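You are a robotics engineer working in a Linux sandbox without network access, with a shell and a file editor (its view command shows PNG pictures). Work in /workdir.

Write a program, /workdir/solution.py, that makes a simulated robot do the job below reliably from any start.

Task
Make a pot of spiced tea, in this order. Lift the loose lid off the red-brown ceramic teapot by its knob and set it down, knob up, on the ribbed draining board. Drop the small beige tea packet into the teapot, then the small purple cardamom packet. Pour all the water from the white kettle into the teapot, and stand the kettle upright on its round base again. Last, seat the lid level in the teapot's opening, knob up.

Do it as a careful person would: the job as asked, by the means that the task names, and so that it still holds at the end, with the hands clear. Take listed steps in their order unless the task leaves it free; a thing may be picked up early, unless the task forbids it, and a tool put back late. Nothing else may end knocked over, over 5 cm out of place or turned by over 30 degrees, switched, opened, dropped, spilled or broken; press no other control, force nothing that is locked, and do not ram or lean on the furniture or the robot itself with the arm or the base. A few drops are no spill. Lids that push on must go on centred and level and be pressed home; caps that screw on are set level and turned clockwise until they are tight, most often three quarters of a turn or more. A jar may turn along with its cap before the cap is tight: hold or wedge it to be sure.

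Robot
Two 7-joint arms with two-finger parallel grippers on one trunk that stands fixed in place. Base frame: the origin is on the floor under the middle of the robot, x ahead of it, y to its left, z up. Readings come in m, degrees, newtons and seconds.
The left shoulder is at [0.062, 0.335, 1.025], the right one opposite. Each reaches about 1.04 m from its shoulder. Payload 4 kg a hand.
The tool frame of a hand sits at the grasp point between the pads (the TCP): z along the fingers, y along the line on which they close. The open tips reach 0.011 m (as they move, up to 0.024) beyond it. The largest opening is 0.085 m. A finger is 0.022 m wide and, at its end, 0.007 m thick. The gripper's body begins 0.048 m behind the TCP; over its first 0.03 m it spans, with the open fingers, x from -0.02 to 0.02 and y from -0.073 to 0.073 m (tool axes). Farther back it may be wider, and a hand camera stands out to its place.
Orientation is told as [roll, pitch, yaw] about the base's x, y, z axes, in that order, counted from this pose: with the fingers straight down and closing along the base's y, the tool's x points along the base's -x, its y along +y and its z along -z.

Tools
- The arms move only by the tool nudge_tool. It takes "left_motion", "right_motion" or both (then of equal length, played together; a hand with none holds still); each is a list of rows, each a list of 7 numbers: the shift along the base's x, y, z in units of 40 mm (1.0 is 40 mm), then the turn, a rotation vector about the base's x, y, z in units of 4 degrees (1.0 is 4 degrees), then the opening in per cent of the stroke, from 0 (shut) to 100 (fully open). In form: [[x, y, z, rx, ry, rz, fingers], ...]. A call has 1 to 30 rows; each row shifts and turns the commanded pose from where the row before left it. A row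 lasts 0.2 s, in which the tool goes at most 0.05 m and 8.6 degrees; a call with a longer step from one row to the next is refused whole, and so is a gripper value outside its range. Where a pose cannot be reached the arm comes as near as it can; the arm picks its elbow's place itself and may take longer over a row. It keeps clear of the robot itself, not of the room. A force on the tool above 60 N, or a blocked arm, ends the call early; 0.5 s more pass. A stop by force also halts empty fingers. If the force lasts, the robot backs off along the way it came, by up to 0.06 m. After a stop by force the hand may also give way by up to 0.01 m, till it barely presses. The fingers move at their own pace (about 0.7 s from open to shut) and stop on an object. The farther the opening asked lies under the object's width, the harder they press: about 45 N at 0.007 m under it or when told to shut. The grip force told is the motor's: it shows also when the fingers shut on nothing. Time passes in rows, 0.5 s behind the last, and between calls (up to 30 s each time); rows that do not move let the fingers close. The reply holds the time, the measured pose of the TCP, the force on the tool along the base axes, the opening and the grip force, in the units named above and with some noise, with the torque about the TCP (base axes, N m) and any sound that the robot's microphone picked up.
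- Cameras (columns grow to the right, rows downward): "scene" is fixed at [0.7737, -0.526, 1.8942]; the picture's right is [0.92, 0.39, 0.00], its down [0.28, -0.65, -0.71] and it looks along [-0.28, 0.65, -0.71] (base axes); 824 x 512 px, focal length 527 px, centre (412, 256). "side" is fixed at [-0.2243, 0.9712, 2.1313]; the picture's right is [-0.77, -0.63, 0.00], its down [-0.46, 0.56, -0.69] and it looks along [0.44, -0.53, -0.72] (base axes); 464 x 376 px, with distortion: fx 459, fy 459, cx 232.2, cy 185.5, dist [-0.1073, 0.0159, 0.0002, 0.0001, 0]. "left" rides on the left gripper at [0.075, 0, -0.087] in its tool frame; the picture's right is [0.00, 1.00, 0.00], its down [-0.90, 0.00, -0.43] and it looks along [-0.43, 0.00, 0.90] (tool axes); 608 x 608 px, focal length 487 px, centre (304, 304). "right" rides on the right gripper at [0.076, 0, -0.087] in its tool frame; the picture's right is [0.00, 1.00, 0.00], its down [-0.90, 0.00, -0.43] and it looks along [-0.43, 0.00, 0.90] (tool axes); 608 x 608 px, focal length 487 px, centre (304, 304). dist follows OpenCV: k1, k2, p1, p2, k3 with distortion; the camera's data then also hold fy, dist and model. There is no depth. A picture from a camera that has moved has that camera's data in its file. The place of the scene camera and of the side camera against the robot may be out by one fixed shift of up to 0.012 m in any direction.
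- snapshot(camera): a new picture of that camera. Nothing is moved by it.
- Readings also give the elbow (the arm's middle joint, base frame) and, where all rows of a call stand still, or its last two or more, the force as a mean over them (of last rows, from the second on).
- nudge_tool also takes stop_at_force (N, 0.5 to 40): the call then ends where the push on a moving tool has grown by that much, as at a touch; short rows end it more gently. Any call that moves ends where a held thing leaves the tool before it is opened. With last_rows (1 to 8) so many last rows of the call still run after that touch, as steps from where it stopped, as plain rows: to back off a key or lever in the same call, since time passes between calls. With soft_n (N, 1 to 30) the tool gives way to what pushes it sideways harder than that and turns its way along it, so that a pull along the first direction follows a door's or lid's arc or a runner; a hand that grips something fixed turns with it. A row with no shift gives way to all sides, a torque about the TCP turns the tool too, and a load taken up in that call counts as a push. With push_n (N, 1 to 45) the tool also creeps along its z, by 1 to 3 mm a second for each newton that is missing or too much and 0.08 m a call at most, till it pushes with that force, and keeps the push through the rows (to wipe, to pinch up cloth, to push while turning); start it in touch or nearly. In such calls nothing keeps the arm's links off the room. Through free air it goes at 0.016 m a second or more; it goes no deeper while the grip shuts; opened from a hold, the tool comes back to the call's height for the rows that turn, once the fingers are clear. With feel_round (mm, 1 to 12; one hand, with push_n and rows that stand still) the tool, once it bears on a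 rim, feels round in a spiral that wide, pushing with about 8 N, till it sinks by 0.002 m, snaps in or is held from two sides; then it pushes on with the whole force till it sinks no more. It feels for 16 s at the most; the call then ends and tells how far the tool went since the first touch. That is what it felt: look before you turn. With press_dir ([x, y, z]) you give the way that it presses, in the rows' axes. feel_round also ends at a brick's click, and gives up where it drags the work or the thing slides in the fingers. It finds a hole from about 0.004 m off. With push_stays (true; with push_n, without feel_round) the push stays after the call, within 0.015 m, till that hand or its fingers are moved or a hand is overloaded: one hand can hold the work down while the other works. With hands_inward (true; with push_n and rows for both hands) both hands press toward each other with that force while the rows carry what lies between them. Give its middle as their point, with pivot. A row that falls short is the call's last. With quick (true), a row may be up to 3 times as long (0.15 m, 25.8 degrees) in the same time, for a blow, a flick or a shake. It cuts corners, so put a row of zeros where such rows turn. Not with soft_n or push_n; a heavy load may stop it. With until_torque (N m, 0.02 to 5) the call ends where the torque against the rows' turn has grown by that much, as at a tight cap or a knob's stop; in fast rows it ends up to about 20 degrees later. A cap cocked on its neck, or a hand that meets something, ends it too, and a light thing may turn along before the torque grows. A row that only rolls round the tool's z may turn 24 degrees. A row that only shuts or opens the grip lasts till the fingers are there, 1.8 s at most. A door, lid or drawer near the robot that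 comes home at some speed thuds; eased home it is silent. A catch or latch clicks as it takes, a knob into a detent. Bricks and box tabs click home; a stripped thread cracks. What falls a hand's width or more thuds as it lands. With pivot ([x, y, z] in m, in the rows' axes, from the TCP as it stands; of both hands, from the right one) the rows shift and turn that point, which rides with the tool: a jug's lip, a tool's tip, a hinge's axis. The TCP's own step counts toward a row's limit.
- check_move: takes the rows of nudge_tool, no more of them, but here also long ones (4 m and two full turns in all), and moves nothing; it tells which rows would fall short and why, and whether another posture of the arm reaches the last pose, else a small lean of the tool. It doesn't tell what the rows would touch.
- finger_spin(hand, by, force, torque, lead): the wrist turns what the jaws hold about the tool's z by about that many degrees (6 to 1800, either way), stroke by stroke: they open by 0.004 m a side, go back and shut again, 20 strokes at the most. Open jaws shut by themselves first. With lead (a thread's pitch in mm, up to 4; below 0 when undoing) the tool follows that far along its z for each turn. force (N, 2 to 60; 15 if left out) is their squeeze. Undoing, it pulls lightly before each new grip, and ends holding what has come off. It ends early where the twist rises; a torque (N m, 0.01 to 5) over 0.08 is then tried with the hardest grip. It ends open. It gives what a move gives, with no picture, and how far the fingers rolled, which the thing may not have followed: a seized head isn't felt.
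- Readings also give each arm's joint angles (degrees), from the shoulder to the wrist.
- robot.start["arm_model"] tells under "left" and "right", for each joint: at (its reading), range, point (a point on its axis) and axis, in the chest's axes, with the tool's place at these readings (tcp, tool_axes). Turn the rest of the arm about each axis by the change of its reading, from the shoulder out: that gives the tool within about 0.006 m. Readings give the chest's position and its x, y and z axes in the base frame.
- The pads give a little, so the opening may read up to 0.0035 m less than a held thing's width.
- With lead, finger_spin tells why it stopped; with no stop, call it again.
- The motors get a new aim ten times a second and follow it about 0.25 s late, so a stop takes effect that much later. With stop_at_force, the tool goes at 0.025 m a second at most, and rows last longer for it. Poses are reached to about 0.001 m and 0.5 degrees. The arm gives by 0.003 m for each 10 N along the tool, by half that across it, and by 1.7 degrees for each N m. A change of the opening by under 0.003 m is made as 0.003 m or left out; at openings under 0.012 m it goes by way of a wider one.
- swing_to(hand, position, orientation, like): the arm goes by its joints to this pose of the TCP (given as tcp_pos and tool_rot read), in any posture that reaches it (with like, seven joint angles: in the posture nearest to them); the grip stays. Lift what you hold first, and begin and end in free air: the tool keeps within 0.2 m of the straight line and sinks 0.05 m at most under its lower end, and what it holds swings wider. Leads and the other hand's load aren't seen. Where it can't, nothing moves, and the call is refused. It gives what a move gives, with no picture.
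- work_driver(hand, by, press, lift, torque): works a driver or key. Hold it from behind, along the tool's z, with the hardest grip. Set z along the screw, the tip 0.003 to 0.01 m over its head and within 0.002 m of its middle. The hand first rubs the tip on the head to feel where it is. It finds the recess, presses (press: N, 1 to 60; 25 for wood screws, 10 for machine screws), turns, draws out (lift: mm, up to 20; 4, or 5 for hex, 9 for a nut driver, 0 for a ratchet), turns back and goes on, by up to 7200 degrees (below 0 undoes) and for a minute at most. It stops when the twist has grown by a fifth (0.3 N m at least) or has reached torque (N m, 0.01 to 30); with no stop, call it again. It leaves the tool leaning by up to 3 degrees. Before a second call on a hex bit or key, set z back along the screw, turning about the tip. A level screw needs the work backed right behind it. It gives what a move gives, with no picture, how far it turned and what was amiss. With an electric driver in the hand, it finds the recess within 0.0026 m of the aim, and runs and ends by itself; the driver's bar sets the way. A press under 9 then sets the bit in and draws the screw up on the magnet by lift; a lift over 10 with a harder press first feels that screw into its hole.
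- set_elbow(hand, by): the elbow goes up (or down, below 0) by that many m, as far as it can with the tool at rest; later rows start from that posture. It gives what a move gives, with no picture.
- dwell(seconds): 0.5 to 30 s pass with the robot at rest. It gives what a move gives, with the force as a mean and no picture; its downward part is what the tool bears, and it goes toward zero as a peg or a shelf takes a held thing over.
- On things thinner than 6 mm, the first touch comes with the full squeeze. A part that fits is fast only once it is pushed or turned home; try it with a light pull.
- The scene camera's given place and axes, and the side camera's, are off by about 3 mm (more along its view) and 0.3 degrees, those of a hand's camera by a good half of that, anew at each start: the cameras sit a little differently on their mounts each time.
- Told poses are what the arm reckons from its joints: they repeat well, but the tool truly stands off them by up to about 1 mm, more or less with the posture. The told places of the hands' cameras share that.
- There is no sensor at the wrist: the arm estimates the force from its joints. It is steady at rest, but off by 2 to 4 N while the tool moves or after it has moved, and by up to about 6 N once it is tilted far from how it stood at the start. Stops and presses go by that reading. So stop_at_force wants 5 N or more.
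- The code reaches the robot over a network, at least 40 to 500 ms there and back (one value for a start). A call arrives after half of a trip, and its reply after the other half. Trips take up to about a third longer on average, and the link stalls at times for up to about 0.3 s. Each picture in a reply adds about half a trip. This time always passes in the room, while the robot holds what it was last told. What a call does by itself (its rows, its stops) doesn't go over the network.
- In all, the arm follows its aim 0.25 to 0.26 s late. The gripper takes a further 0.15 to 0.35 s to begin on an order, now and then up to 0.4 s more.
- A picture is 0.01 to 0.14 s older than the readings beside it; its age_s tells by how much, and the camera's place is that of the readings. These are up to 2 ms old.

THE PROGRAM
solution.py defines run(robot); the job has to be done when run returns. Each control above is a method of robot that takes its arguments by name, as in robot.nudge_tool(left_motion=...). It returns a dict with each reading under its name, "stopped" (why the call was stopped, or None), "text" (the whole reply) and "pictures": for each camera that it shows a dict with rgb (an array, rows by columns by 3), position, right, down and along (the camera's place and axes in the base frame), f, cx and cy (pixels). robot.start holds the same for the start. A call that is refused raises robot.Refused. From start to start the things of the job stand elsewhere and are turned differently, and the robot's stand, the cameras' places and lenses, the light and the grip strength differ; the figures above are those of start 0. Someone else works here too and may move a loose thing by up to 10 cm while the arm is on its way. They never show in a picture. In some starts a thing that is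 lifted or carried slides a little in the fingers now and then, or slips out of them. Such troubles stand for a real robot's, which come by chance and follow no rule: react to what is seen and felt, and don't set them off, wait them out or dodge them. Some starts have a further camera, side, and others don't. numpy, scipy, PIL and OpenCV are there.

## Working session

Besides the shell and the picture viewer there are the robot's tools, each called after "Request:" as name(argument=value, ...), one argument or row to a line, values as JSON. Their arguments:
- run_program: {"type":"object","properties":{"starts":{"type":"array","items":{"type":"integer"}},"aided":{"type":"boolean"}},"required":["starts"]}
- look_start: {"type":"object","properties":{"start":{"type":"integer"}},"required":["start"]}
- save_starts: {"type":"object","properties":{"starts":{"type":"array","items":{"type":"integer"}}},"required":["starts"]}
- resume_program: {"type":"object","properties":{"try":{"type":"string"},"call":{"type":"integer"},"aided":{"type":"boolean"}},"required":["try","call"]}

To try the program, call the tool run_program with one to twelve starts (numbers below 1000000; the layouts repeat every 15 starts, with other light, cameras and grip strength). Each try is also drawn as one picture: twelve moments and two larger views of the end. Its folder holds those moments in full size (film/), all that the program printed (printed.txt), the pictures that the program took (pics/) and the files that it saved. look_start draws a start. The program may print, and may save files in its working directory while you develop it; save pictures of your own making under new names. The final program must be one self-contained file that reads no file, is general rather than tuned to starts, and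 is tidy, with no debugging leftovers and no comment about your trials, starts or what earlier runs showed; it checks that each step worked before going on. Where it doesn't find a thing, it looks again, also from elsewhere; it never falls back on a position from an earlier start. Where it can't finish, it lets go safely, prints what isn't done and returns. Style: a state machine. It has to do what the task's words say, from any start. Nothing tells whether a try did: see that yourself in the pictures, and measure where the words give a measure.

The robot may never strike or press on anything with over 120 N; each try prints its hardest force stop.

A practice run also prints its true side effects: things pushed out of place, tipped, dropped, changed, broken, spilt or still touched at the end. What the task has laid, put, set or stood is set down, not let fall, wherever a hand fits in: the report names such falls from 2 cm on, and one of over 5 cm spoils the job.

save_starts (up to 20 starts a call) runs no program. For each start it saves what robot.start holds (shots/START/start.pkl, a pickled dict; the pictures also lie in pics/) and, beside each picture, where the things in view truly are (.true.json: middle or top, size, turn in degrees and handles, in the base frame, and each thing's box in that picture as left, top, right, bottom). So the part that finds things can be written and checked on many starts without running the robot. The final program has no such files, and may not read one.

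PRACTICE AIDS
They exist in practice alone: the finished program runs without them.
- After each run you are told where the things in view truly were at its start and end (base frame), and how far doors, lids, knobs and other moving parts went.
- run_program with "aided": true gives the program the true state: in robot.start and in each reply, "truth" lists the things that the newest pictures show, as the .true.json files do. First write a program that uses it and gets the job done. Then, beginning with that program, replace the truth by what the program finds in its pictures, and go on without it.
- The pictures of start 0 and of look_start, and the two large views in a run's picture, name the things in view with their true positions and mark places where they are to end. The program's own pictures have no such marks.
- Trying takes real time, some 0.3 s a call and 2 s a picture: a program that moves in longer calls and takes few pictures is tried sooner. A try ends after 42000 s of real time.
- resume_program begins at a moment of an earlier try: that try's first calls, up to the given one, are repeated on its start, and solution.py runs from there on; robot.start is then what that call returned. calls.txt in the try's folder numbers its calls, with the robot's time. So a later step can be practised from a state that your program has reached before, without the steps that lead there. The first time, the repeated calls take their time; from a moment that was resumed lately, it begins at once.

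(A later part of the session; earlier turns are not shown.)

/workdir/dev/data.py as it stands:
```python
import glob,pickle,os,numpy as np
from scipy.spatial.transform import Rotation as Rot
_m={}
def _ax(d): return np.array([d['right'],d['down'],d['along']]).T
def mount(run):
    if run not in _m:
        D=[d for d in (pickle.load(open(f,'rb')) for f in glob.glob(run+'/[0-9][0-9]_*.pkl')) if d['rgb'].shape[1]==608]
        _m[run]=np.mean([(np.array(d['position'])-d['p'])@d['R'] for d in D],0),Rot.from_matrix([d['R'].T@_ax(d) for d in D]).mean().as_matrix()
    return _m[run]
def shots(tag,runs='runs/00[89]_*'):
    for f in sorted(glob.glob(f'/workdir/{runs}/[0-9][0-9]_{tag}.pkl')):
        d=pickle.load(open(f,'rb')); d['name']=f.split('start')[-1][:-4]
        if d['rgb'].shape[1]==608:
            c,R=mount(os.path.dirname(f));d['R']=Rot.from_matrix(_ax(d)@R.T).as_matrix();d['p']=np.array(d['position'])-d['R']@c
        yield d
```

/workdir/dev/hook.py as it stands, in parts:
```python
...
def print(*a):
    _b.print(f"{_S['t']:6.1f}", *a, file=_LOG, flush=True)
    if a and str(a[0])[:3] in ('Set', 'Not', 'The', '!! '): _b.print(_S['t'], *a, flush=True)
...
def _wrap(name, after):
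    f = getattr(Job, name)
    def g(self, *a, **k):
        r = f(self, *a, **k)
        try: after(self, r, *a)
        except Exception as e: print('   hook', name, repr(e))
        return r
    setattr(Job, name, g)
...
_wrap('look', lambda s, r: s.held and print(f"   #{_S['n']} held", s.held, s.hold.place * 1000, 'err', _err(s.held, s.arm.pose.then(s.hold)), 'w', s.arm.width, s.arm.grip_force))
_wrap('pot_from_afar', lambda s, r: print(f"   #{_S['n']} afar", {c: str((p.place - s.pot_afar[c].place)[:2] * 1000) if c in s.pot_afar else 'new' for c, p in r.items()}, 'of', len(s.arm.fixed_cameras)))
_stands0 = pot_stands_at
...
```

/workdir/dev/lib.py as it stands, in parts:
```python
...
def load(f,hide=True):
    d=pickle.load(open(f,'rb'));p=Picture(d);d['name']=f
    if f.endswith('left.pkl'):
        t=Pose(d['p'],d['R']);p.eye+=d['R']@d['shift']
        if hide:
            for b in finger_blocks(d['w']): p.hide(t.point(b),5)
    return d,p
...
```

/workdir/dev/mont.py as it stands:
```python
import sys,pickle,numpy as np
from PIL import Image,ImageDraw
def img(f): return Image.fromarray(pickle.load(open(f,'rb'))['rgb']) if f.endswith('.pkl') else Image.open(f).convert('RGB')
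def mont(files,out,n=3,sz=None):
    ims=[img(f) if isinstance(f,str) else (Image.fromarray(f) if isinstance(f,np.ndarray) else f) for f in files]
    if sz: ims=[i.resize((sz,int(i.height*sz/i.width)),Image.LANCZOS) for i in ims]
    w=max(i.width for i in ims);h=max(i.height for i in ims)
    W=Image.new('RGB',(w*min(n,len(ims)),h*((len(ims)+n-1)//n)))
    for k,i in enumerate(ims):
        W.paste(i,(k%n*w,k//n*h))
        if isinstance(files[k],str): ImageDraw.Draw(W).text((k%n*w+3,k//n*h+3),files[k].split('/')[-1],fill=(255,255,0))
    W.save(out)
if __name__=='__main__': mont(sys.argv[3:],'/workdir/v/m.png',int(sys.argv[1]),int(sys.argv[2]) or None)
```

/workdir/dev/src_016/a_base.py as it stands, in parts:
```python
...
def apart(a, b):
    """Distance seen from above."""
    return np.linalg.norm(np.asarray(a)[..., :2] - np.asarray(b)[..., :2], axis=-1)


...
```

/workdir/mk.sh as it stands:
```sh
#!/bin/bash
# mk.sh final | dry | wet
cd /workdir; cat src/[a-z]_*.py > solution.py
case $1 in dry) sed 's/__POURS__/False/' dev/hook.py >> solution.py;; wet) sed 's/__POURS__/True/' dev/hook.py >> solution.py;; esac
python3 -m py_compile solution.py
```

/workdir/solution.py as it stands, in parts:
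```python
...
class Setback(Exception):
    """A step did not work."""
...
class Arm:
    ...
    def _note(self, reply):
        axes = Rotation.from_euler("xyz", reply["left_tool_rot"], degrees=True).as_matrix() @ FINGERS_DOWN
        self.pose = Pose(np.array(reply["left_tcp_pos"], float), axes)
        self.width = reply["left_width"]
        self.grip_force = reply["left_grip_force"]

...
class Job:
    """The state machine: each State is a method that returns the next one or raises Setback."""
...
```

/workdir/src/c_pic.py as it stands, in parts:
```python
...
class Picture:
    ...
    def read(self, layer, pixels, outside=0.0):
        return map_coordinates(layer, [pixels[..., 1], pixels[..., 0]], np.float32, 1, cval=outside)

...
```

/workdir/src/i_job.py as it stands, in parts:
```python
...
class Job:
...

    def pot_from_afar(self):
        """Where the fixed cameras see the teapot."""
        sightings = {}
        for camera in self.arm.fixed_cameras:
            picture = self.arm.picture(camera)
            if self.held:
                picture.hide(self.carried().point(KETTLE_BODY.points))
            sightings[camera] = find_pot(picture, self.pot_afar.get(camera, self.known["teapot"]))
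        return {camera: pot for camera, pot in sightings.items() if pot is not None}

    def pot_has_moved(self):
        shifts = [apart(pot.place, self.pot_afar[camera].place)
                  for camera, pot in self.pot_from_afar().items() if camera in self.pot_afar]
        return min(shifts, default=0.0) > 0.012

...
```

View /workdir/v/a.png

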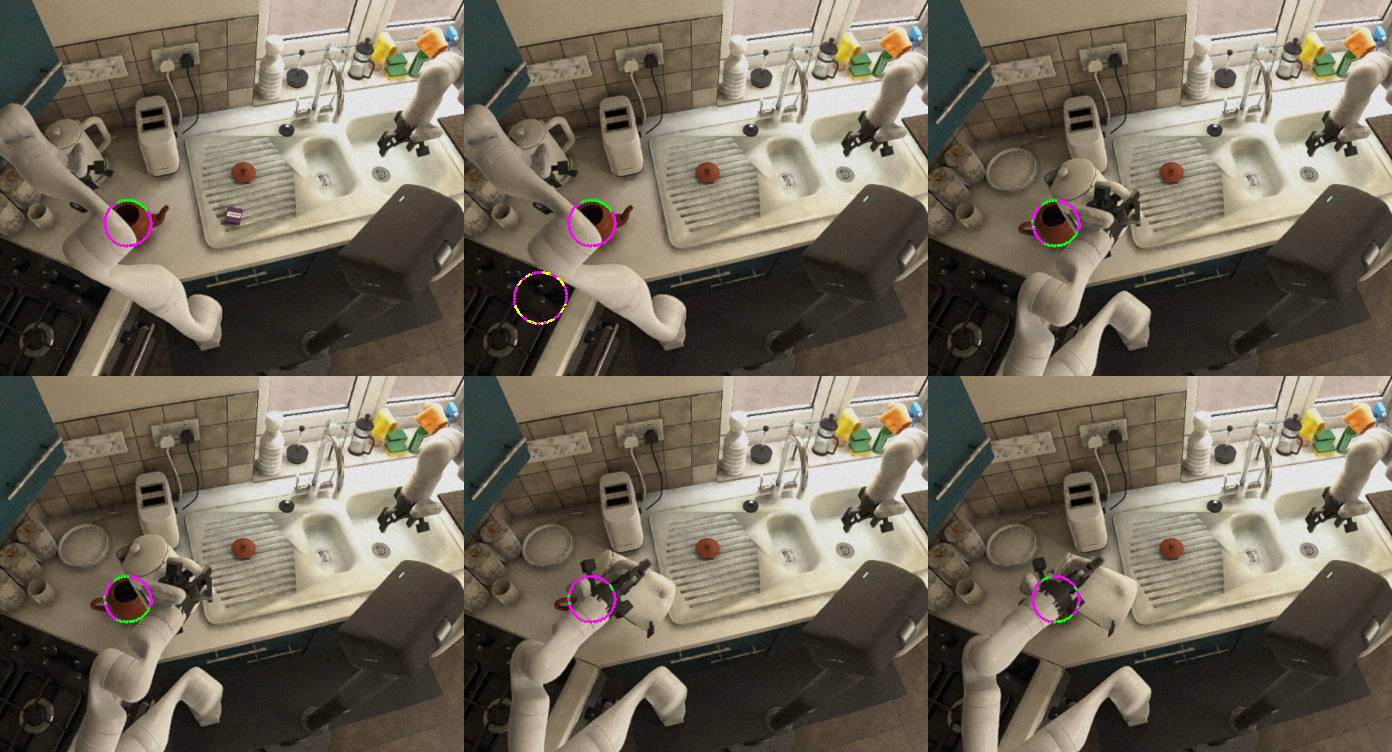

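```bash
cd /workdir; python3 - <<'E'
f='src/i_job.py';s=open(f).read()
s=s.replace('''    def pot_from_afar(self):
        """Where the fixed cameras see the teapot."""
        sightings = {}
''','''    def pot_from_afar(self, within=0.035):
        """Where the fixed cameras see the teapot, if that is near where the hand saw it."""
        known, sightings = self.known["teapot"], {}
''')
s=s.replace('''self.pot_afar.get(camera, self.known["teapot"]))
        return {camera: pot for camera, pot in sightings.items() if pot is not None}
''','''self.pot_afar.get(camera, known))
        return {camera: pot for camera, pot in sightings.items() if pot and apart(pot.place, known.place) < within}
''')
s=s.replace("for camera, pot in self.pot_from_afar().items() if","for camera, pot in self.pot_from_afar(within=0.14).items() if")
open(f,'w').write(s)
f='dev/hook.py';s=open(f).read()
s=s.replace("_wrap('pot_from_afar', lambda s, r:","_wrap('pot_from_afar', lambda s, r, *a:")
open(f,'w').write(s)
E
grep -n "afar" src/i_job.py; grep -n -B12 -A6 "Setback" runs/017_start40/log.txt | cut -c1-220 | tail -70
```

```text
48:        self.pot_afar = {}       # where each fixed camera saw the teapot at that time
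150:    def pot_from_afar(self, within=0.035):
157:            sightings[camera] = find_pot(picture, self.pot_afar.get(camera, known))
161:        shifts = [apart(pot.place, self.pot_afar[camera].place)
162:                  for camera, pot in self.pot_from_afar(within=0.14).items() if camera in self.pot_afar]
370:        self.pot_afar = self.pot_from_afar()
424:            self.pot_afar = self.pot_from_afar()
79- 239.5 CHECK_KETTLE
80- 250.9    swing [0.5261, 0.4578, 1.2318] [ -12.   -6.  -23.  117.   82.   47. -103.]
81- 250.9    #44 kettle [0.3 1.8 2.3] [  0.3  -0.1 -57.1] true tilt 0
82- 250.9 CHECK_WATER
83- 263.4    swing [0.4397, 0.5067, 1.1648] [-55.  24. -36.  60.   0. 105. 110.]
84- 263.4    #45 see teapot [ 0.6 -0.   0. ]
85- 263.4    gloom 1.44
86- 263.4 GRASP_LID
87- 274.4    swing [0.4406, 0.0244, 1.1598] [ 43.  25.   9.  53.  -4. 102. -36.]
88- 276.0    #46 see lid [0.6 0.5 2.6]
89- 278.4    #47 see lid [0.3 0.3 1.9]
90- 285.9    stop nudge_tool stopped in row 3 (left hand): the held thing left the tool; the commanded pose is now the  F [1.2, 0.4, 1.1] p [0.4403, 0.0238, 1.0095] w 0.0
91: 285.9 Setback while trying to take the lid by its knob: stopped in row 3 (left hand): the held thing left the tool; the commanded pose is now the measured one
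92- 290.8 GRASP_LID
93- 295.2    swing [0.4037, 0.0801, 1.2593] [ 38.  -2. -19.  81.  31.  80. -58.]
94- 295.2    #48 see lid [-0.6  2.5  2.1]
95- 300.7    swing [0.4404, 0.0191, 1.1594] [ 45.  26.  12.  52.  -5. 102. -36.]
96- 302.3    #49 see lid [-0.   0.4  2.6]
97- 304.7    #50 see lid [ 0.1 -0.1  1.8]
98: 311.4 Setback while trying to take the lid by its knob: lid: not in the fingers
99- 317.2 GRASP_LID
100- 321.7    swing [0.4035, 0.0796, 1.2593] [ 37.  -2. -20.  81.  31.  80. -57.]
101- 321.7    #52 see lid [-0.   2.7  2.7]
102- 327.1    swing [0.4419, 0.0231, 1.1592] [ 45.  26.  12.  53.  -6. 102. -35.]
103- 328.6    #53 see lid [0.6 0.7 2.5]
104- 330.8    #54 see lid [0.3 0.3 1.9]
```

```bash
cd /workdir; grep -H "Setback" runs/01[4-7]_*/log.txt | cut -c1-190; ls runs/017_start40; sed -n 1,200p runs/017_start40/calls.txt | grep -n "" | sed -n '118,150p' | cut -c1-200
```

```text
runs/014_start33/log.txt:  54.8 Setback while trying to take a packet: beige: not where it was
runs/014_start33/log.txt:  74.3 Setback while trying to take a packet: beige: not where it was
runs/014_start33/log.txt:  93.9 Setback while trying to take a packet: beige: not where it was
runs/014_start33/log.txt: 113.2 Setback while trying to take a packet: beige: not where it was
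runs/014_start33/log.txt: 132.8 Setback while trying to take a packet: beige: not where it was
runs/014_start33/log.txt: 152.2 Setback while trying to take a packet: beige: not where it was
runs/014_start33/log.txt: 171.8 Setback while trying to take a packet: beige: not where it was
runs/016_start22/log.txt:  51.4 Setback while trying to take a packet: beige: moved by 0.058 m
runs/016_start31/log.txt:  85.4 Setback while trying to take a packet: purple: moved by 0.043 m
runs/016_start35/log.txt: 258.2 Setback while trying to take the lid by its knob: stopped in row 3 (left hand): the held thing left the tool; the commanded pose is now the measured one
runs/016_start35/log.txt: 274.8 Setback while trying to take the lid by its knob: lid: moved by 0.061 m
runs/016_start39/log.txt:  64.3 Setback while trying to drop the packet into the teapot: teapot: not under the hand
runs/016_start39/log.txt:  73.0 Setback while trying to drop the packet into the teapot: teapot: not under the hand
runs/016_start39/log.txt:  81.3 Setback while trying to drop the packet into the teapot: teapot: not under the hand
runs/016_start39/log.txt:  89.8 Setback while trying to drop the packet into the teapot: teapot: not under the hand
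runs/016_start39/log.txt: 131.2 Setback while trying to drop the packet into the teapot: teapot: not under the hand
runs/016_start41/log.txt:  47.3 Setback while trying to take a packet: beige: moved by 0.057 m
runs/016_start41/log.txt: 275.6 Setback while trying to seat the lid in the teapot: stopped in row 4 (left hand): the held thing left the tool; the commanded pose is now the measured one
runs/016_start42/log.txt:  50.6 Setback while trying to take a packet: beige: moved by 0.057 m
runs/017_start22/log.txt:  89.6 Setback while trying to take a packet: purple: moved by 0.053 m
runs/017_start35/log.txt:  92.1 Setback while trying to take a packet: purple: moved by 0.061 m
runs/017_start40/log.txt: 285.9 Setback while trying to take the lid by its knob: stopped in row 3 (left hand): the held thing left the tool; the commanded pose is now the measured one
runs/017_start40/log.txt: 311.4 Setback while trying to take the lid by its knob: lid: not in the fingers
runs/017_start46/log.txt:  54.3 Setback while trying to take a packet: beige: moved by 0.060 m
runs/017_start46/log.txt:  63.5 Setback while trying to take a packet: beige: moved by 0.039 m
001_survey_left.pkl
002_survey_left.pkl
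003_survey_left.pkl
004_grasp_lid_left.pkl
005_grasp_lid_left.pkl
006_grasp_lid_left.pkl
007_park_lid_left.pkl
008_park_lid_left.pkl
009_check_parked_lid_left.pkl
010_grasp_packet_left.pkl
011_grasp_packet_left.pkl
012_grasp_packet_left.pkl
013_drop_packet_left.pkl
014_drop_packet_left.pkl
015_check_packet_left.pkl
016_check_packet_scene.pkl
017_check_packet_side.pkl
018_grasp_packet_left.pkl
019_grasp_packet_left.pkl
020_grasp_packet_left.pkl
021_drop_packet_left.pkl
022_drop_packet_left.pkl
023_check_packet_left.pkl
024_check_packet_scene.pkl
025_check_packet_side.pkl
026_grasp_kettle_left.pkl
027_grasp_kettle_left.pkl
028_grasp_kettle_left.pkl
029_pour_left.pkl
030_pour_left.pkl
031_pour_scene.pkl
032_pour_side.pkl
033_pour_left.pkl
034_pour_scene.pkl
035_pour_side.pkl
036_pour_left.pkl
037_pour_scene.pkl
038_pour_side.pkl
039_pour_left.pkl
040_stand_kettle_left.pkl
041_stand_kettle_left.pkl
042_stand_kettle_left.pkl
043_stand_kettle_left.pkl
044_check_kettle_left.pkl
045_check_water_left.pkl
046_grasp_lid_left.pkl
047_grasp_lid_left.pkl
048_grasp_lid_left.pkl
049_grasp_lid_left.pkl
050_grasp_lid_left.pkl
051_grasp_lid_left.pkl
052_grasp_lid_left.pkl
053_grasp_lid_left.pkl
054_grasp_lid_left.pkl
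055_grasp_lid_left.pkl
056_seat_lid_left.pkl
057_seat_lid_left.pkl
058_check_seated_lid_left.pkl
calls.txt
film
film.png
log.txt
pics
printed.txt
solution.py
118:118 251.3 s snapshot
119:119 263.4 s swing_to
120:120 263.9 s snapshot
121:121 265.9 s nudge_tool
122:122 274.4 s swing_to
123:123 276.0 s nudge_tool
124:124 276.5 s snapshot
125:125 278.4 s nudge_tool
126:126 278.9 s snapshot
127:127 281.9 s nudge_tool
128:128 284.2 s nudge_tool
129:129 285.9 s nudge_tool
130:130 287.3 s dwell
131:131 289.0 s nudge_tool
132:132 290.8 s nudge_tool
133:133 292.3 s nudge_tool
134:134 295.2 s swing_to
135:135 295.6 s snapshot
136:136 297.6 s nudge_tool
137:137 300.7 s swing_to
138:138 302.3 s nudge_tool
139:139 302.7 s snapshot
140:140 304.7 s nudge_tool
141:141 305.1 s snapshot
142:142 307.9 s nudge_tool
143:143 309.8 s nudge_tool
144:144 311.4 s nudge_tool
145:145 311.9 s snapshot
146:146 313.6 s dwell
147:147 315.5 s nudge_tool
148:148 317.2 s nudge_tool
149:149 318.8 s nudge_tool
150:150 321.7 s swing_to
```

```bash
cd /workdir; for r in runs/016_start{35,41,40,22,44} runs/017_*; do echo $r; grep -E "held lid|left the tool|not in the f" $r/log.txt | cut -c1-170; done; cat runs/017_start40/printed.txt
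```

```text
runs/016_start35
  31.9    #6 held lid [-0.2  0.4 49.5] err [-0.5 -0.7  0.4] w 0.0197 27.8
  35.4    #7 held lid [-1.3 -0.3 50.6] err [-0.7  0.4 -1. ] w 0.0197 27.8
  37.4    #8 held lid [-1.1 -0.  51.6] err [-1.   0.6 -0.7] w 0.0197 27.5
 258.2    stop nudge_tool stopped in row 3 (left hand): the held thing left the tool; the commanded pose is now the  F [0.1, 0.2, -0.3] p [0.6125, 0.1687, 1.0079] w 0.0
 258.2 Setback while trying to take the lid by its knob: stopped in row 3 (left hand): the held thing left the tool; the commanded pose is now the measured one
 291.2    #61 held lid [-0.1  0.4 49.3] err [-1.2  0.7 -0.2] w 0.0192 28.1
 296.1    #62 held lid [-0.5  0.1 52.4] err [-1.8  0.5 -1.3] w 0.0192 27.7
 301.7    #63 held lid [-0.5  0.1 52.4] err [-0.7 -0.2 -1.6] w 0.0192 27.7
runs/016_start41
  25.4    #6 held lid [-0.2 -0.5 49.6] err [-0.8  1.   1.3] w 0.0192 28.0
  29.3    #7 held lid [-0.6  0.2 51.9] err [-1.4 -0.   0.6] w 0.0192 27.2
  31.2    #8 held lid [-0.9  0.4 52.1] err [-1.4 -0.   0.7] w 0.0192 27.6
 273.9    #58 held lid [-0.1  0.1 51. ] err [-0.7 -0.3  0.3] w 0.0192 28.1
 275.6    stop nudge_tool stopped in row 4 (left hand): the held thing left the tool; the commanded pose is now the  F [0.1, -2.0, 1.1] p [0.5576, 0.0881, 1.1193] w 0.0
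 275.6 Setback while trying to seat the lid in the teapot: stopped in row 4 (left hand): the held thing left the tool; the commanded pose is now the measured one
 296.7    #62 held lid [-0.8  0.1 50.3] err [-0.6  0.   0.4] w 0.0192 27.9
 301.3    #63 held lid [-1.3  0.4 50.5] err [-1.4 -0.6  0.2] w 0.0192 27.7
 306.7    #64 held lid [-1.3  0.4 50.5] err [-0.5 -0.3 -0.1] w 0.0192 28.1
runs/016_start40
  30.1    #6 held lid [ 0.2  0.6 50.1] err [ 0.1 -1.5  1. ] w 0.0192 28.1
  35.1    #7 held lid [-0.  -0.8 52.8] err [-1.  -0.2  1. ] w 0.0192 27.5
  37.7    #8 held lid [ 0.5 -0.3 51. ] err [-0.   0.2  1.4] w 0.0192 27.8
 349.5    #64 held lid [-0.1 -0.  49.8] err [-0.1 -0.4  0.7] w 0.0192 28.1
 355.1    #65 held lid [-0.6 -0.1 50.3] err [-0.9  0.3  0.3] w 0.0192 27.7
 362.1    #66 held lid [-0.6 -0.1 50.3] err [0.3 0.1 0.1] w 0.0192 28.1
runs/016_start22
  27.8    #6 held lid [ 0.5  0.  50.1] err [-0.4 -0.4  1.4] w 0.0196 33.3
  31.9    #7 held lid [ 0.4  0.1 50.9] err [-0.7 -0.4 -0.1] w 0.0196 33.8
  34.2    #8 held lid [ 1.  -0.2 51.3] err [ 0.2 -0.9  0.4] w 0.0196 34.0
 268.4    #58 held lid [-0.3 -0.  51. ] err [-0.8 -0.7  0.2] w 0.0196 34.0
 273.3    #59 held lid [-0.1  1.1 50.5] err [-0.4 -0.6  0.4] w 0.0196 33.6
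 279.2    #60 held lid [-0.1  1.1 50.5] err [ 0.5 -1.5  0.6] w 0.0196 33.8
runs/016_start44
runs/017_start22
  27.8    #6 held lid [-0.5  0.4 48.9] err [-0.  -0.2  1.3] w 0.0196 33.0
  31.9    #7 held lid [-1.2  0.1 50.5] err [-0.8 -0.5 -0.1] w 0.0196 33.9
  34.0    #8 held lid [-1.3  0.1 49.8] err [-0.8 -0.8  0.5] w 0.0196 33.8
 242.8    #50 held lid [-0.1  0.1 50.1] err [-1.1 -0.6  0.4] w 0.0196 34.1
 247.5    #51 held lid [-0.3  0.6 49.9] err [-0.9 -0.2  0.3] w 0.0196 34.0
 253.7    #52 held lid [-0.3  0.6 49.9] err [-0.7 -0.6  0.3] w 0.0196 34.3
runs/017_start35
  32.0    #6 held lid [-0.3  0.2 50.3] err [-1.2  0.1  0.5] w 0.0197 27.7
  35.4    #7 held lid [-0.8  0.4 51.8] err [-0.6  0.6 -1.3] w 0.0197 27.3
  37.4    #8 held lid [-0.7 -0.2 52. ] err [-0.8  0.9 -0.2] w 0.0197 27.9
 245.4    #50 held lid [ 0.  -0.2 50.4] err [-1.4  1.  -0.5] w 0.0197 28.5
 250.1    #51 held lid [-0.4  0.3 49.8] err [-1.6 -0.1 -0.1] w 0.0197 28.1
 255.5    #52 held lid [-0.4  0.3 49.8] err [-0.6  0.2 -0.2] w 0.0197 27.5
runs/017_start40
  29.6    #6 held lid [-0.1 -0.2 50. ] err [ 0.6 -0.5  0.9] w 0.0192 27.0
  34.4    #7 held lid [-0.6 -1.  50.2] err [-0.9 -0.2  0.5] w 0.0192 27.8
  37.0    #8 held lid [-0.8 -0.4 49.7] err [0.2 0.3 1. ] w 0.0192 28.1
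 285.9    stop nudge_tool stopped in row 3 (left hand): the held thing left the tool; the commanded pose is now the  F [1.2, 0.4, 1.1] p [0.4403, 0.0238, 1.0095] w 0.0
 285.9 Setback while trying to take the lid by its knob: stopped in row 3 (left hand): the held thing left the tool; the commanded pose is now the measured one
 311.4 Setback while trying to take the lid by its knob: lid: not in the fingers
 337.4    #55 held lid [-0.7 -0.3 50.8] err [-0.3 -0.   1.1] w 0.0192 27.5
 343.2    #56 held lid [-2.1  0.3 51.9] err [-0.5 -0.1  0.8] w 0.0192 27.7
 350.3    #57 held lid [-2.1  0.3 51.9] err [-0.4  0.   1.2] w 0.0192 27.7
runs/017_start44
  26.7    #6 held lid [-0.4  0.5 50.4] err [-1.6 -0.   0. ] w 0.0196 22.4
  30.4    #7 held lid [-0.5  0.2 51. ] err [-1.5 -0.6 -0.2] w 0.0196 22.9
  32.4    #8 held lid [-0.4 -0.2 52. ] err [-0.7 -0.7 -0.9] w 0.0196 22.6
 229.3    #48 held lid [-0.5  0.6 52. ] err [-1.8 -0.3 -0.8] w 0.0196 23.1
 233.7    #49 held lid [-0.6  0.6 51.9] err [-1.8 -0.7 -0.5] w 0.0196 23.0
 239.3    #50 held lid [-0.6  0.6 51.9] err [-1.2 -0.2 -0.5] w 0.0196 22.9
runs/017_start45
  25.5    #6 held lid [ 0.9  0.4 50.5] err [-0.3 -0.5  0.8] w 0.0198 23.9
  29.4    #7 held lid [ 0.4  1.3 50.4] err [-0.6 -0.9  0.9] w 0.0198 24.0
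  31.3    #8 held lid [ 0.6  1.2 50.3] err [-0.2 -0.6  1. ] w 0.0198 24.0
 236.6    #48 held lid [ 0.   0.8 49.9] err [-0.3 -1.3  1.4] w 0.0198 24.0
 241.6    #49 held lid [-0.4  0.9 50. ] err [-0.8 -0.3  0.6] w 0.0198 23.7
 247.0    #50 held lid [-0.4  0.9 50. ] err [-0.4 -1.5  0.8] w 0.0198 24.0
runs/017_start46
  31.7    #6 held lid [-0.2  0.4 49.7] err [-0.8 -0.5  1.6] w 0.0197 20.4
  35.0    #7 held lid [-1.3 -0.5 50.6] err [-1.8  0.9  0.1] w 0.0197 20.9
  37.0    #8 held lid [-1.  -0.8 50.7] err [0.1 0.5 0.2] w 0.0197 20.5
 261.0    #51 held lid [-0.6 -0.5 50.9] err [-0.3  1.   0.3] w 0.0197 20.9
 265.8    #52 held lid [-1.1 -0.5 50.3] err [-1.3  0.6  1.2] w 0.0197 20.5
 272.2    #53 held lid [-1.1 -0.5 50.3] err [-1.2  0.7  1.3] w 0.0197 20.9
285.9 Setback while trying to take the lid by its knob: stopped in row 3 (left hand): the held thing left the tool; the commanded pose is now the measured one
311.4 Setback while trying to take the lid by its knob: lid: not in the fingers
362.0 The tea is made.grep: runs/016_start44/log.txt: No such file or directory
```

```bash
cd /workdir; cat > t44.py <<'E'
exec(open('dev/lib.py').read())
from PIL import Image
ims=[]
for n in ['006_grasp_lid','047_grasp_lid','050_grasp_lid','051_grasp_lid','054_grasp_lid','055_grasp_lid']:
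    d,p=load(f'runs/017_start40/{n}_left.pkl');t=d['truth']['teapot lid'];print(n,d['p'],d['w'],t['centre'],t['tilt'],t.get('handles'))
    ims.append(cv2.resize(d['rgb'][200:,100:508],None,fx=1.1,fy=1.1))
Image.fromarray(np.vstack([np.hstack(ims[:3]),np.hstack(ims[3:])])).save('v/a.png')
E
python3 t44.py
```

```text
006_grasp_lid [0.4 0.5 1.1] 0.0192 [0.439, 0.451, 1.079] 0 [[0.439, 0.451, 1.094]]
047_grasp_lid [0.4 0.  1. ] 0.0504 [0.44, 0.024, 0.938] 0 [[0.44, 0.024, 0.954]]
050_grasp_lid [0.4 0.  1. ] 0.0499 [0.441, 0.017, 0.938] 0 [[0.441, 0.017, 0.954]]
051_grasp_lid [0.4 0.  1. ] 0.0197 [0.442, 0.021, 0.938] 0 [[0.442, 0.021, 0.954]]
054_grasp_lid [0.4 0.  1. ] 0.0504 [0.442, 0.021, 0.938] 0 [[0.442, 0.021, 0.954]]
055_grasp_lid [0.4 0.  1. ] 0.0192 [0.442, 0.021, 0.978] 0 [[0.442, 0.021, 0.993]]
```

View /workdir/v/a.png

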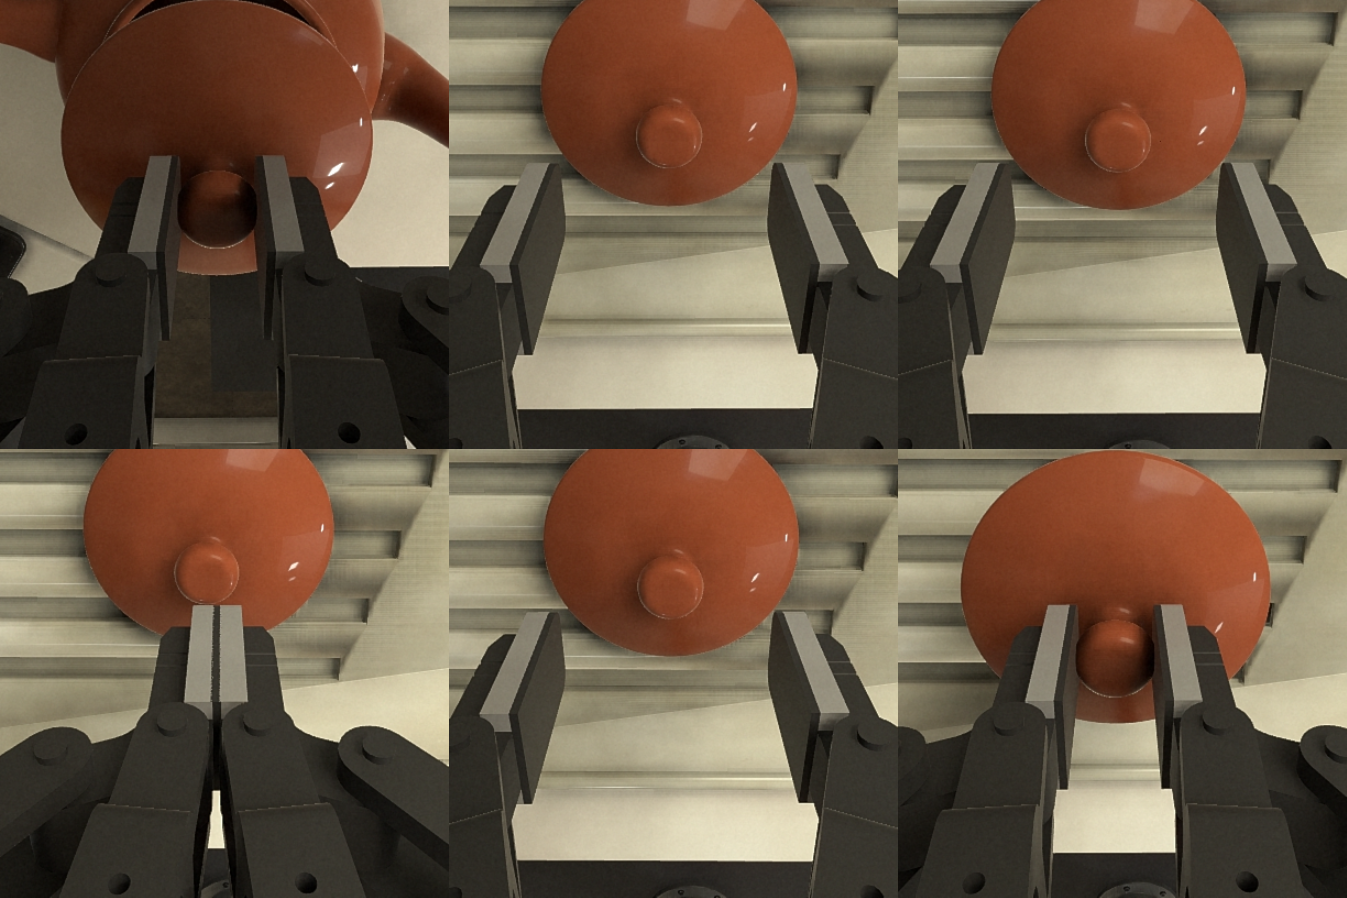

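```bash
cd /workdir; python3 - <<'E'
import pickle
for s in (2,3,4,5,7):
    d=pickle.load(open(f'shots/{s}/start.pkl','rb'));print(s,d['left_tcp_pos'],list(d['pictures']))
E
cat > dev/faults.py <<'E'


# ---- injected faults
_run0 = run
def run(robot):
    x = robot.start['left_tcp_pos']
    keys = __KEYS__
    k = int(np.argmin([np.linalg.norm(np.array(x) - q) for q in keys])); print('!! fault test', k)
    if k == 0:
        moved0, n = Job.pot_has_moved, [0]
        def moved(self):
            n[0] += 1
            return moved0(self) or n[0] == 3
        Job.pot_has_moved = moved
    elif k == 1:
        def below(self): raise Setback('injected')
        Job.check_pot_below = below
    elif k == 2:
        def moved(self): raise Setback('injected')
        tilt0, n = Job.pot_has_moved, [0]
        def moved(self):
            n[0] += 1
            if n[0] % 2 == 0: raise Setback('injected')
            return False
        Job.pot_has_moved = moved
    elif k == 3:
        low0 = Job.lower_onto
        def low(self, pose, force):
            r = low0(self, pose, force)
            return r and _S['state'] != 'seat_lid' or _S.get('gaveup', False)
        Job.lower_onto = low
        give0 = Job.give_up
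        def give(self): _S['gaveup'] = True; print('!! give up'); give0(self)
        Job.give_up = give
    _run0(robot)
E
./mk.sh dry; python3 - <<'E'
import pickle
keys=[list(pickle.load(open(f'/workdir/shots/{s}/start.pkl','rb'))['left_tcp_pos']) for s in (2,3,4,5)]
open('/workdir/solution.py','a').write(open('/workdir/dev/faults.py').read().replace('__KEYS__',repr(keys)))
E
python3 -m py_compile solution.py
```

```text
2 [0.3661, 0.4013, 1.277] ['scene', 'right', 'left', 'side']
3 [0.2785, 0.3661, 1.2766] ['scene', 'right', 'left', 'side']
4 [0.2933, 0.3533, 1.2763] ['scene', 'right', 'left', 'side']
5 [0.2782, 0.3663, 1.277] ['scene', 'right', 'left', 'side']
7 [0.3129, 0.4452, 1.277] ['scene', 'right', 'left', 'side']
```

```bash
cd /workdir; ./mk.sh dry; python3 - <<'E'
import pickle
keys=[list(pickle.load(open(f'/workdir/shots/{s}/start.pkl','rb'))['left_tcp_pos']) for s in (2,3,4,7)]
open('/workdir/solution.py','a').write(open('/workdir/dev/faults.py').read().replace('__KEYS__',repr(keys)))
E
python3 -m py_compile solution.py
```

```text
(no output)
```

Request:
run_program(
  starts=[2,3,4,7],
  aided=true,
)

```text
start 2: the program ran to its end; ended at 343 s after 194 calls; force stops 0; side effects: none; picture: runs/018_start2/film.png
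truly, at the start (base frame, m): teapot lid middle [0.464, 0.401, 1.039], turned -3.0 degrees; draining board top [0.6, 0.035, 0.918], turned 0.0 degrees; assam packet middle [0.729, -0.063, 0.925], turned -123.0 degrees; teapot middle [0.46, 0.401, 0.969], turned -3.0 degrees; cardamom packet middle [0.439, -0.074, 0.925], turned 157.0 degrees; kettle middle [0.79, 0.573, 1.024], turned -60.0 degrees; tap spout middle [0.736, -0.261, 1.179], turned to 0.0 degrees (shut 0.0, open 72.0); gas hob front left knob middle [0.334, 0.615, 0.93], turned to 0.0 degrees (shut 0.0, open 160.0)
truly, at the end (base frame, m): teapot lid middle [0.465, 0.401, 1.039], turned -9.0 degrees; draining board top [0.6, 0.035, 0.918], turned 0.0 degrees; teapot middle [0.46, 0.401, 0.969], turned -3.0 degrees; kettle middle [0.791, 0.574, 1.024], turned -60.0 degrees; gas hob front left knob middle [0.334, 0.615, 0.93], turned to 0.0 degrees (shut 0.0, open 160.0); tap spout middle [0.736, -0.261, 1.179], turned to 0.0 degrees (shut 0.0, open 72.0); gas hob back left knob middle [0.397, 0.714, 0.93], turned to 0.0 degrees (shut 0.0, open 160.0); oven temperature dial middle [0.191, 0.526, 0.812], turned to 0.0 degrees (shut 0.0, open 260.0)
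truly, parts that move: tap spout turns from 0 (shut) to 72 (open) degrees: 0 at the start, 0 to 0 on the way, 0 at the end; gas hob front left knob turns from 0 (shut) to 160 (open) degrees: 0 at the start, 0 to 0 on the way, 0 at the end; gas hob back left knob turns from 0 (shut) to 160 (open) degrees: 0 at the start, 0 to 0 on the way, 0 at the end; kettle switch turns from 0 (shut) to 14 (open) degrees: 0 at the start, 0 to 0 on the way, 0 at the end; kettle lid turns from 0 (shut) to 82 (open) degrees: -0 at the start, -0 to -0 on the way, -0 at the end; toaster lever slides from 0 (shut) to 68 (open) mm: -0 at the start, -0 to -0 on the way, -0 at the end; corner cupboard drawer slides from 0 (shut) to 390 (open) mm: 0 at the start, 0 to 0 on the way, 0 at the end; oven temperature dial turns from 0 (shut) to 260 (open) degrees: 0 at the start, 0 to 0 on the way, 0 at the end
0 !! fault test 0
169.6 The teapot has moved: the kettle goes back until the hand has seen it again.
342.7 The tea is made.

start 3: the program ran to its end; ended at 150 s after 94 calls; force stops 0; side effects: none; picture: runs/018_start3/film.png
truly, at the start (base frame, m): teapot lid middle [0.362, 0.419, 1.039], turned -39.0 degrees; draining board top [0.5, 0.085, 0.918], turned 0.0 degrees; assam packet middle [0.614, 0.0, 0.925], turned -42.0 degrees; teapot middle [0.359, 0.421, 0.969], turned -39.0 degrees; cardamom packet middle [0.331, 0.166, 0.925], turned -10.0 degrees; kettle middle [0.69, 0.623, 1.024], turned -60.0 degrees; tap spout middle [0.636, -0.211, 1.179], turned to 0.0 degrees (shut 0.0, open 72.0); cold tap middle [0.713, -0.285, 0.966], turned to 0.0 degrees (shut 0.0, open 80.0); hot tap middle [0.713, -0.155, 0.966], turned to 0.0 degrees (shut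 0.0, open 80.0); sink plug middle [0.68, -0.11, 0.933], turned 0.0 degrees
truly, at the end (base frame, m): teapot lid middle [0.464, 0.088, 0.938], turned -43.0 degrees; draining board top [0.5, 0.085, 0.918], turned 0.0 degrees; assam packet middle [0.605, 0.148, 0.925], turned -1.0 degrees; teapot middle [0.359, 0.421, 0.969], turned -39.0 degrees; cardamom packet middle [0.331, 0.166, 0.925], turned -10.0 degrees; kettle middle [0.69, 0.623, 1.024], turned -60.0 degrees; tap spout middle [0.636, -0.211, 1.179], turned to 0.0 degrees (shut 0.0, open 72.0); gas hob front left knob middle [0.234, 0.665, 0.93], turned to 0.0 degrees (shut 0.0, open 160.0); cold tap middle [0.713, -0.285, 0.966], turned to 0.0 degrees (shut 0.0, open 80.0); hot tap middle [0.713, -0.155, 0.966], turned to 0.0 degrees (shut 0.0, open 80.0); sink plug middle [0.68, -0.11, 0.933], turned 0.0 degrees; gas hob back left knob middle [0.297, 0.764, 0.93], turned to 0.0 degrees (shut 0.0, open 160.0)
truly, parts that move: tap spout turns from 0 (shut) to 72 (open) degrees: 0 at the start, 0 to 0 on the way, 0 at the end; cold tap turns from 0 (shut) to 80 (open) degrees: 0 at the start, 0 to 0 on the way, 0 at the end; hot tap turns from 0 (shut) to 80 (open) degrees: 0 at the start, 0 to 0 on the way, 0 at the end; gas hob front left knob turns from 0 (shut) to 160 (open) degrees: 0 at the start, 0 to 0 on the way, 0 at the end; kettle switch turns from 0 (shut) to 14 (open) degrees: 0 at the start, 0 to 0 on the way, 0 at the end; toaster lever slides from 0 (shut) to 68 (open) mm: -0 at the start, -0 to -0 on the way, -0 at the end; kettle lid turns from 0 (shut) to 82 (open) degrees: -0 at the start, -0 to -0 on the way, -0 at the end; gas hob back left knob turns from 0 (shut) to 160 (open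) degrees: 0 at the start, 0 to 0 on the way, 0 at the end
0 !! fault test 1
66.5 Setback while trying to drop the packet into the teapot: injected
74.5 Setback while trying to drop the packet into the teapot: injected
82.6 Setback while trying to drop the packet into the teapot: injected
90.6 Setback while trying to drop the packet into the teapot: injected
98.7 Setback while trying to drop the packet into the teapot: injected
106.8 Setback while trying to drop the packet into the teapot: injected
114.8 Setback while trying to drop the packet into the teapot: injected
122.9 Setback while trying to drop the packet into the teapot: injected
150.0 Not done: the tea packet in the teapot
150.0 Not done: the cardamom packet in the teapot
150.0 Not done: the water poured into the teapot
150.0 Not done: the kettle back on its base
150.0 Not done: the lid seated in the teapot

start 4: the program ran to its end; ended at 297 s after 170 calls; force stops 0; side effects: none; picture: runs/018_start4/film.png
truly, at the start (base frame, m): teapot lid middle [0.408, 0.417, 1.039], turned -166.0 degrees; draining board top [0.55, 0.135, 0.918], turned 0.0 degrees; assam packet middle [0.697, 0.054, 0.925], turned -151.0 degrees; teapot middle [0.411, 0.418, 0.969], turned -166.0 degrees; cardamom packet middle [0.418, 0.13, 0.925], turned 58.0 degrees; kettle middle [0.74, 0.673, 1.024], turned -60.0 degrees; tap spout middle [0.686, -0.161, 1.179], turned to 0.0 degrees (shut 0.0, open 72.0)
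truly, at the end (base frame, m): teapot lid middle [0.569, 0.153, 0.938], turned -166.0 degrees; draining board top [0.55, 0.135, 0.918], turned 0.0 degrees; teapot middle [0.411, 0.418, 0.969], turned -166.0 degrees; cardamom packet middle [0.399, 0.428, 0.939], turned 97.0 degrees; kettle middle [0.74, 0.675, 1.024], turned -60.0 degrees; tap spout middle [0.686, -0.161, 1.179], turned to 0.0 degrees (shut 0.0, open 72.0); gas hob front left knob middle [0.284, 0.715, 0.93], turned to 0.0 degrees (shut 0.0, open 160.0); cold tap middle [0.763, -0.235, 0.966], turned to 0.0 degrees (shut 0.0, open 80.0)
truly, parts that move: tap spout turns from 0 (shut) to 72 (open) degrees: 0 at the start, 0 to 0 on the way, 0 at the end; gas hob front left knob turns from 0 (shut) to 160 (open) degrees: 0 at the start, 0 to 0 on the way, 0 at the end; toaster lever slides from 0 (shut) to 68 (open) mm: -0 at the start, -0 to -0 on the way, -0 at the end; kettle switch turns from 0 (shut) to 14 (open) degrees: 0 at the start, 0 to 0 on the way, 0 at the end; corner cupboard drawer slides from 0 (shut) to 390 (open) mm: 0 at the start, 0 to 0 on the way, 0 at the end; kettle lid turns from 0 (shut) to 82 (open) degrees: -0 at the start, -0 to -0 on the way, -0 at the end; toaster browning dial turns from 0 (shut) to 250 (open) degrees: 100 at the start, 100 to 100 on the way, 100 at the end; gas hob back left knob turns from 0 (shut) to 160 (open) degrees: 0 at the start, 0 to 0 on the way, 0 at the end
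0 !! fault test 2
138.5 Setback while trying to pour the water: injected
156.4 Setback while trying to pour the water: injected
174.0 Setback while trying to pour the water: injected
192.3 Setback while trying to pour the water: injected
209.8 Setback while trying to pour the water: injected
227.3 Setback while trying to pour the water: injected
245.3 Setback while trying to pour the water: injected
263.4 Setback while trying to pour the water: injected
297.3 Not done: the water poured into the teapot
297.3 Not done: the kettle back on its base
297.3 Not done: the lid seated in the teapot

start 7: the program ran to its end; ended at 393 s after 213 calls; force stops 0; side effects: none; picture: runs/018_start7/film.png
truly, at the start (base frame, m): teapot lid middle [0.423, 0.358, 1.039], turned 86.0 degrees; draining board top [0.6, 0.035, 0.918], turned 0.0 degrees; assam packet middle [0.541, 0.11, 0.925], turned -43.0 degrees; teapot middle [0.423, 0.354, 0.969], turned 86.0 degrees; cardamom packet middle [0.418, 0.093, 0.925], turned -98.0 degrees; kettle middle [0.79, 0.573, 1.024], turned -60.0 degrees; tap spout middle [0.736, -0.261, 1.179], turned to 0.0 degrees (shut 0.0, open 72.0); gas hob front left knob middle [0.334, 0.615, 0.93], turned to 0.0 degrees (shut 0.0, open 160.0); gas hob back left knob middle [0.397, 0.714, 0.93], turned to 0.0 degrees (shut 0.0, open 160.0)
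truly, at the end (base frame, m): teapot lid middle [0.559, 0.04, 0.938], turned 77.0 degrees; draining board top [0.6, 0.035, 0.918], turned 0.0 degrees; teapot middle [0.423, 0.354, 0.969], turned 85.0 degrees; cardamom packet middle [0.423, 0.376, 0.939], turned -91.0 degrees; kettle middle [0.79, 0.575, 1.024], turned -60.0 degrees; kettle base top [0.774, 0.601, 0.927], turned 0.0 degrees; gas hob front left knob middle [0.334, 0.615, 0.93], turned to 0.0 degrees (shut 0.0, open 160.0); tap spout middle [0.736, -0.261, 1.179], turned to 0.0 degrees (shut 0.0, open 72.0); gas hob back left knob middle [0.397, 0.714, 0.93], turned to 0.0 degrees (shut 0.0, open 160.0); oven temperature dial middle [0.191, 0.526, 0.812], turned to 0.0 degrees (shut 0.0, open 260.0)
truly, parts that move: tap spout turns from 0 (shut) to 72 (open) degrees: 0 at the start, 0 to 0 on the way, 0 at the end; gas hob front left knob turns from 0 (shut) to 160 (open) degrees: 0 at the start, 0 to 0 on the way, 0 at the end; gas hob back left knob turns from 0 (shut) to 160 (open) degrees: 0 at the start, 0 to 0 on the way, 0 at the end; kettle switch turns from 0 (shut) to 14 (open) degrees: 0 at the start, 0 to 0 on the way, 0 at the end; toaster lever slides from 0 (shut) to 68 (open) mm: -0 at the start, -0 to -0 on the way, -0 at the end; kettle lid turns from 0 (shut) to 82 (open) degrees: -0 at the start, -0 to -0 on the way, -0 at the end; corner cupboard drawer slides from 0 (shut) to 390 (open) mm: 0 at the start, 0 to 0 on the way, 0 at the end; oven temperature dial turns from 0 (shut) to 260 (open) degrees: 0 at the start, 0 to 0 on the way, 0 at the end
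0 !! fault test 3
55.4 !! moved beige [0.541, 0.11, 0.925] -43.0 -> [0.509, 0.157, 0.925] -43.0 tilt 0 in grasp_packet
55.4 Setback while trying to take a packet: beige: moved by 0.058 m
66.4 !! moved beige [0.509, 0.157, 0.925] -43.0 -> [0.496, 0.176, 0.925] -42.0 tilt 0 in grasp_packet
66.4 Setback while trying to take a packet: beige: moved by 0.022 m
291.4 Setback while trying to seat the lid in the teapot: the lid does not go into the opening
301.9 Setback while trying to seat the lid in the teapot: the lid does not go into the opening
312.6 Setback while trying to seat the lid in the teapot: the lid does not go into the opening
316.8 Setback while trying to seat the lid in the teapot: teapot: not where it was
333.8 Setback while trying to seat the lid in the teapot: the lid does not go into the opening
344.7 Setback while trying to seat the lid in the teapot: the lid does not go into the opening
355.5 Setback while trying to seat the lid in the teapot: the lid does not go into the opening
366.3 Setback while trying to seat the lid in the teapot: the lid does not go into the opening
368.9 !! give up
393.0 Not done: the lid seated in the teapot
```

```bash
cd /workdir; grep -n -B14 -A10 "not where it was" runs/018_start7/log.txt | cut -c1-170
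```

```text
111- 295.6    #53 held lid [ 1.2 -0.  48.8] err [-0.8  0.5  1.1] w 0.0195 34.0
112- 295.6    #53 see teapot [-0.5  0.1  0. ]
113- 301.9    stop nudge_tool stopped in row 9 (left hand): the force on the tool changed by as much as was asked; the c F [-0.4, 0.5, -0.5] p [0.4228, 0.3573, 1.0692] w 
114- 301.9    lowered True [ 0.  -0.5  1.4]
115- 301.9 Setback while trying to seat the lid in the teapot: the lid does not go into the opening
116- 304.5 SEAT_LID
117- 306.2    #54 held lid [ 1.5  0.3 49.3] err [-0.3 -0.2  0.8] w 0.0195 33.4
118- 306.2    #54 see teapot [-0.7  0.2  0. ]
119- 312.6    stop nudge_tool stopped in row 9 (left hand): the force on the tool changed by as much as was asked; the c F [-0.6, -0.9, -0.5] p [0.4229, 0.3584, 1.0694] w
120- 312.6    lowered True [0.  0.5 1.1]
121- 312.6 Setback while trying to seat the lid in the teapot: the lid does not go into the opening
122- 315.2 SEAT_LID
123- 316.8    #55 held lid [ 1.3  0.1 49.1] err [-0.8  0.4  1.5] w 0.0195 33.1
124- 316.8    #55 see teapot NONE
125: 316.8 Setback while trying to seat the lid in the teapot: teapot: not where it was
126- 320.1 SEAT_LID
127- 323.8    swing [0.2931, 0.42, 1.243] [-54. -28.   2.  99. -27.  87.  52.]
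128- 323.8    #56 held lid [ 1.2  0.4 50.4] err [11.1 -0.3  3.4] w 0.0195 34.0
129- 323.8    #56 see teapot [-1.6 -2.1  0. ]
130- 327.2    #57 held lid [ 0.9  0.6 50.1] err [-0.3  0.4  0.2] w 0.0195 33.6
131- 327.2    #57 see teapot [-0.6 -0.8  0. ]
132- 333.8    stop nudge_tool stopped in row 9 (left hand): the force on the tool changed by as much as was asked; the c F [-1.0, -0.3, -0.1] p [0.4231, 0.3584, 1.0696] w
133- 333.8    lowered True [0.3 0.5 0.5]
134- 333.8 Setback while trying to seat the lid in the teapot: the lid does not go into the opening
135- 336.4 SEAT_LID
```

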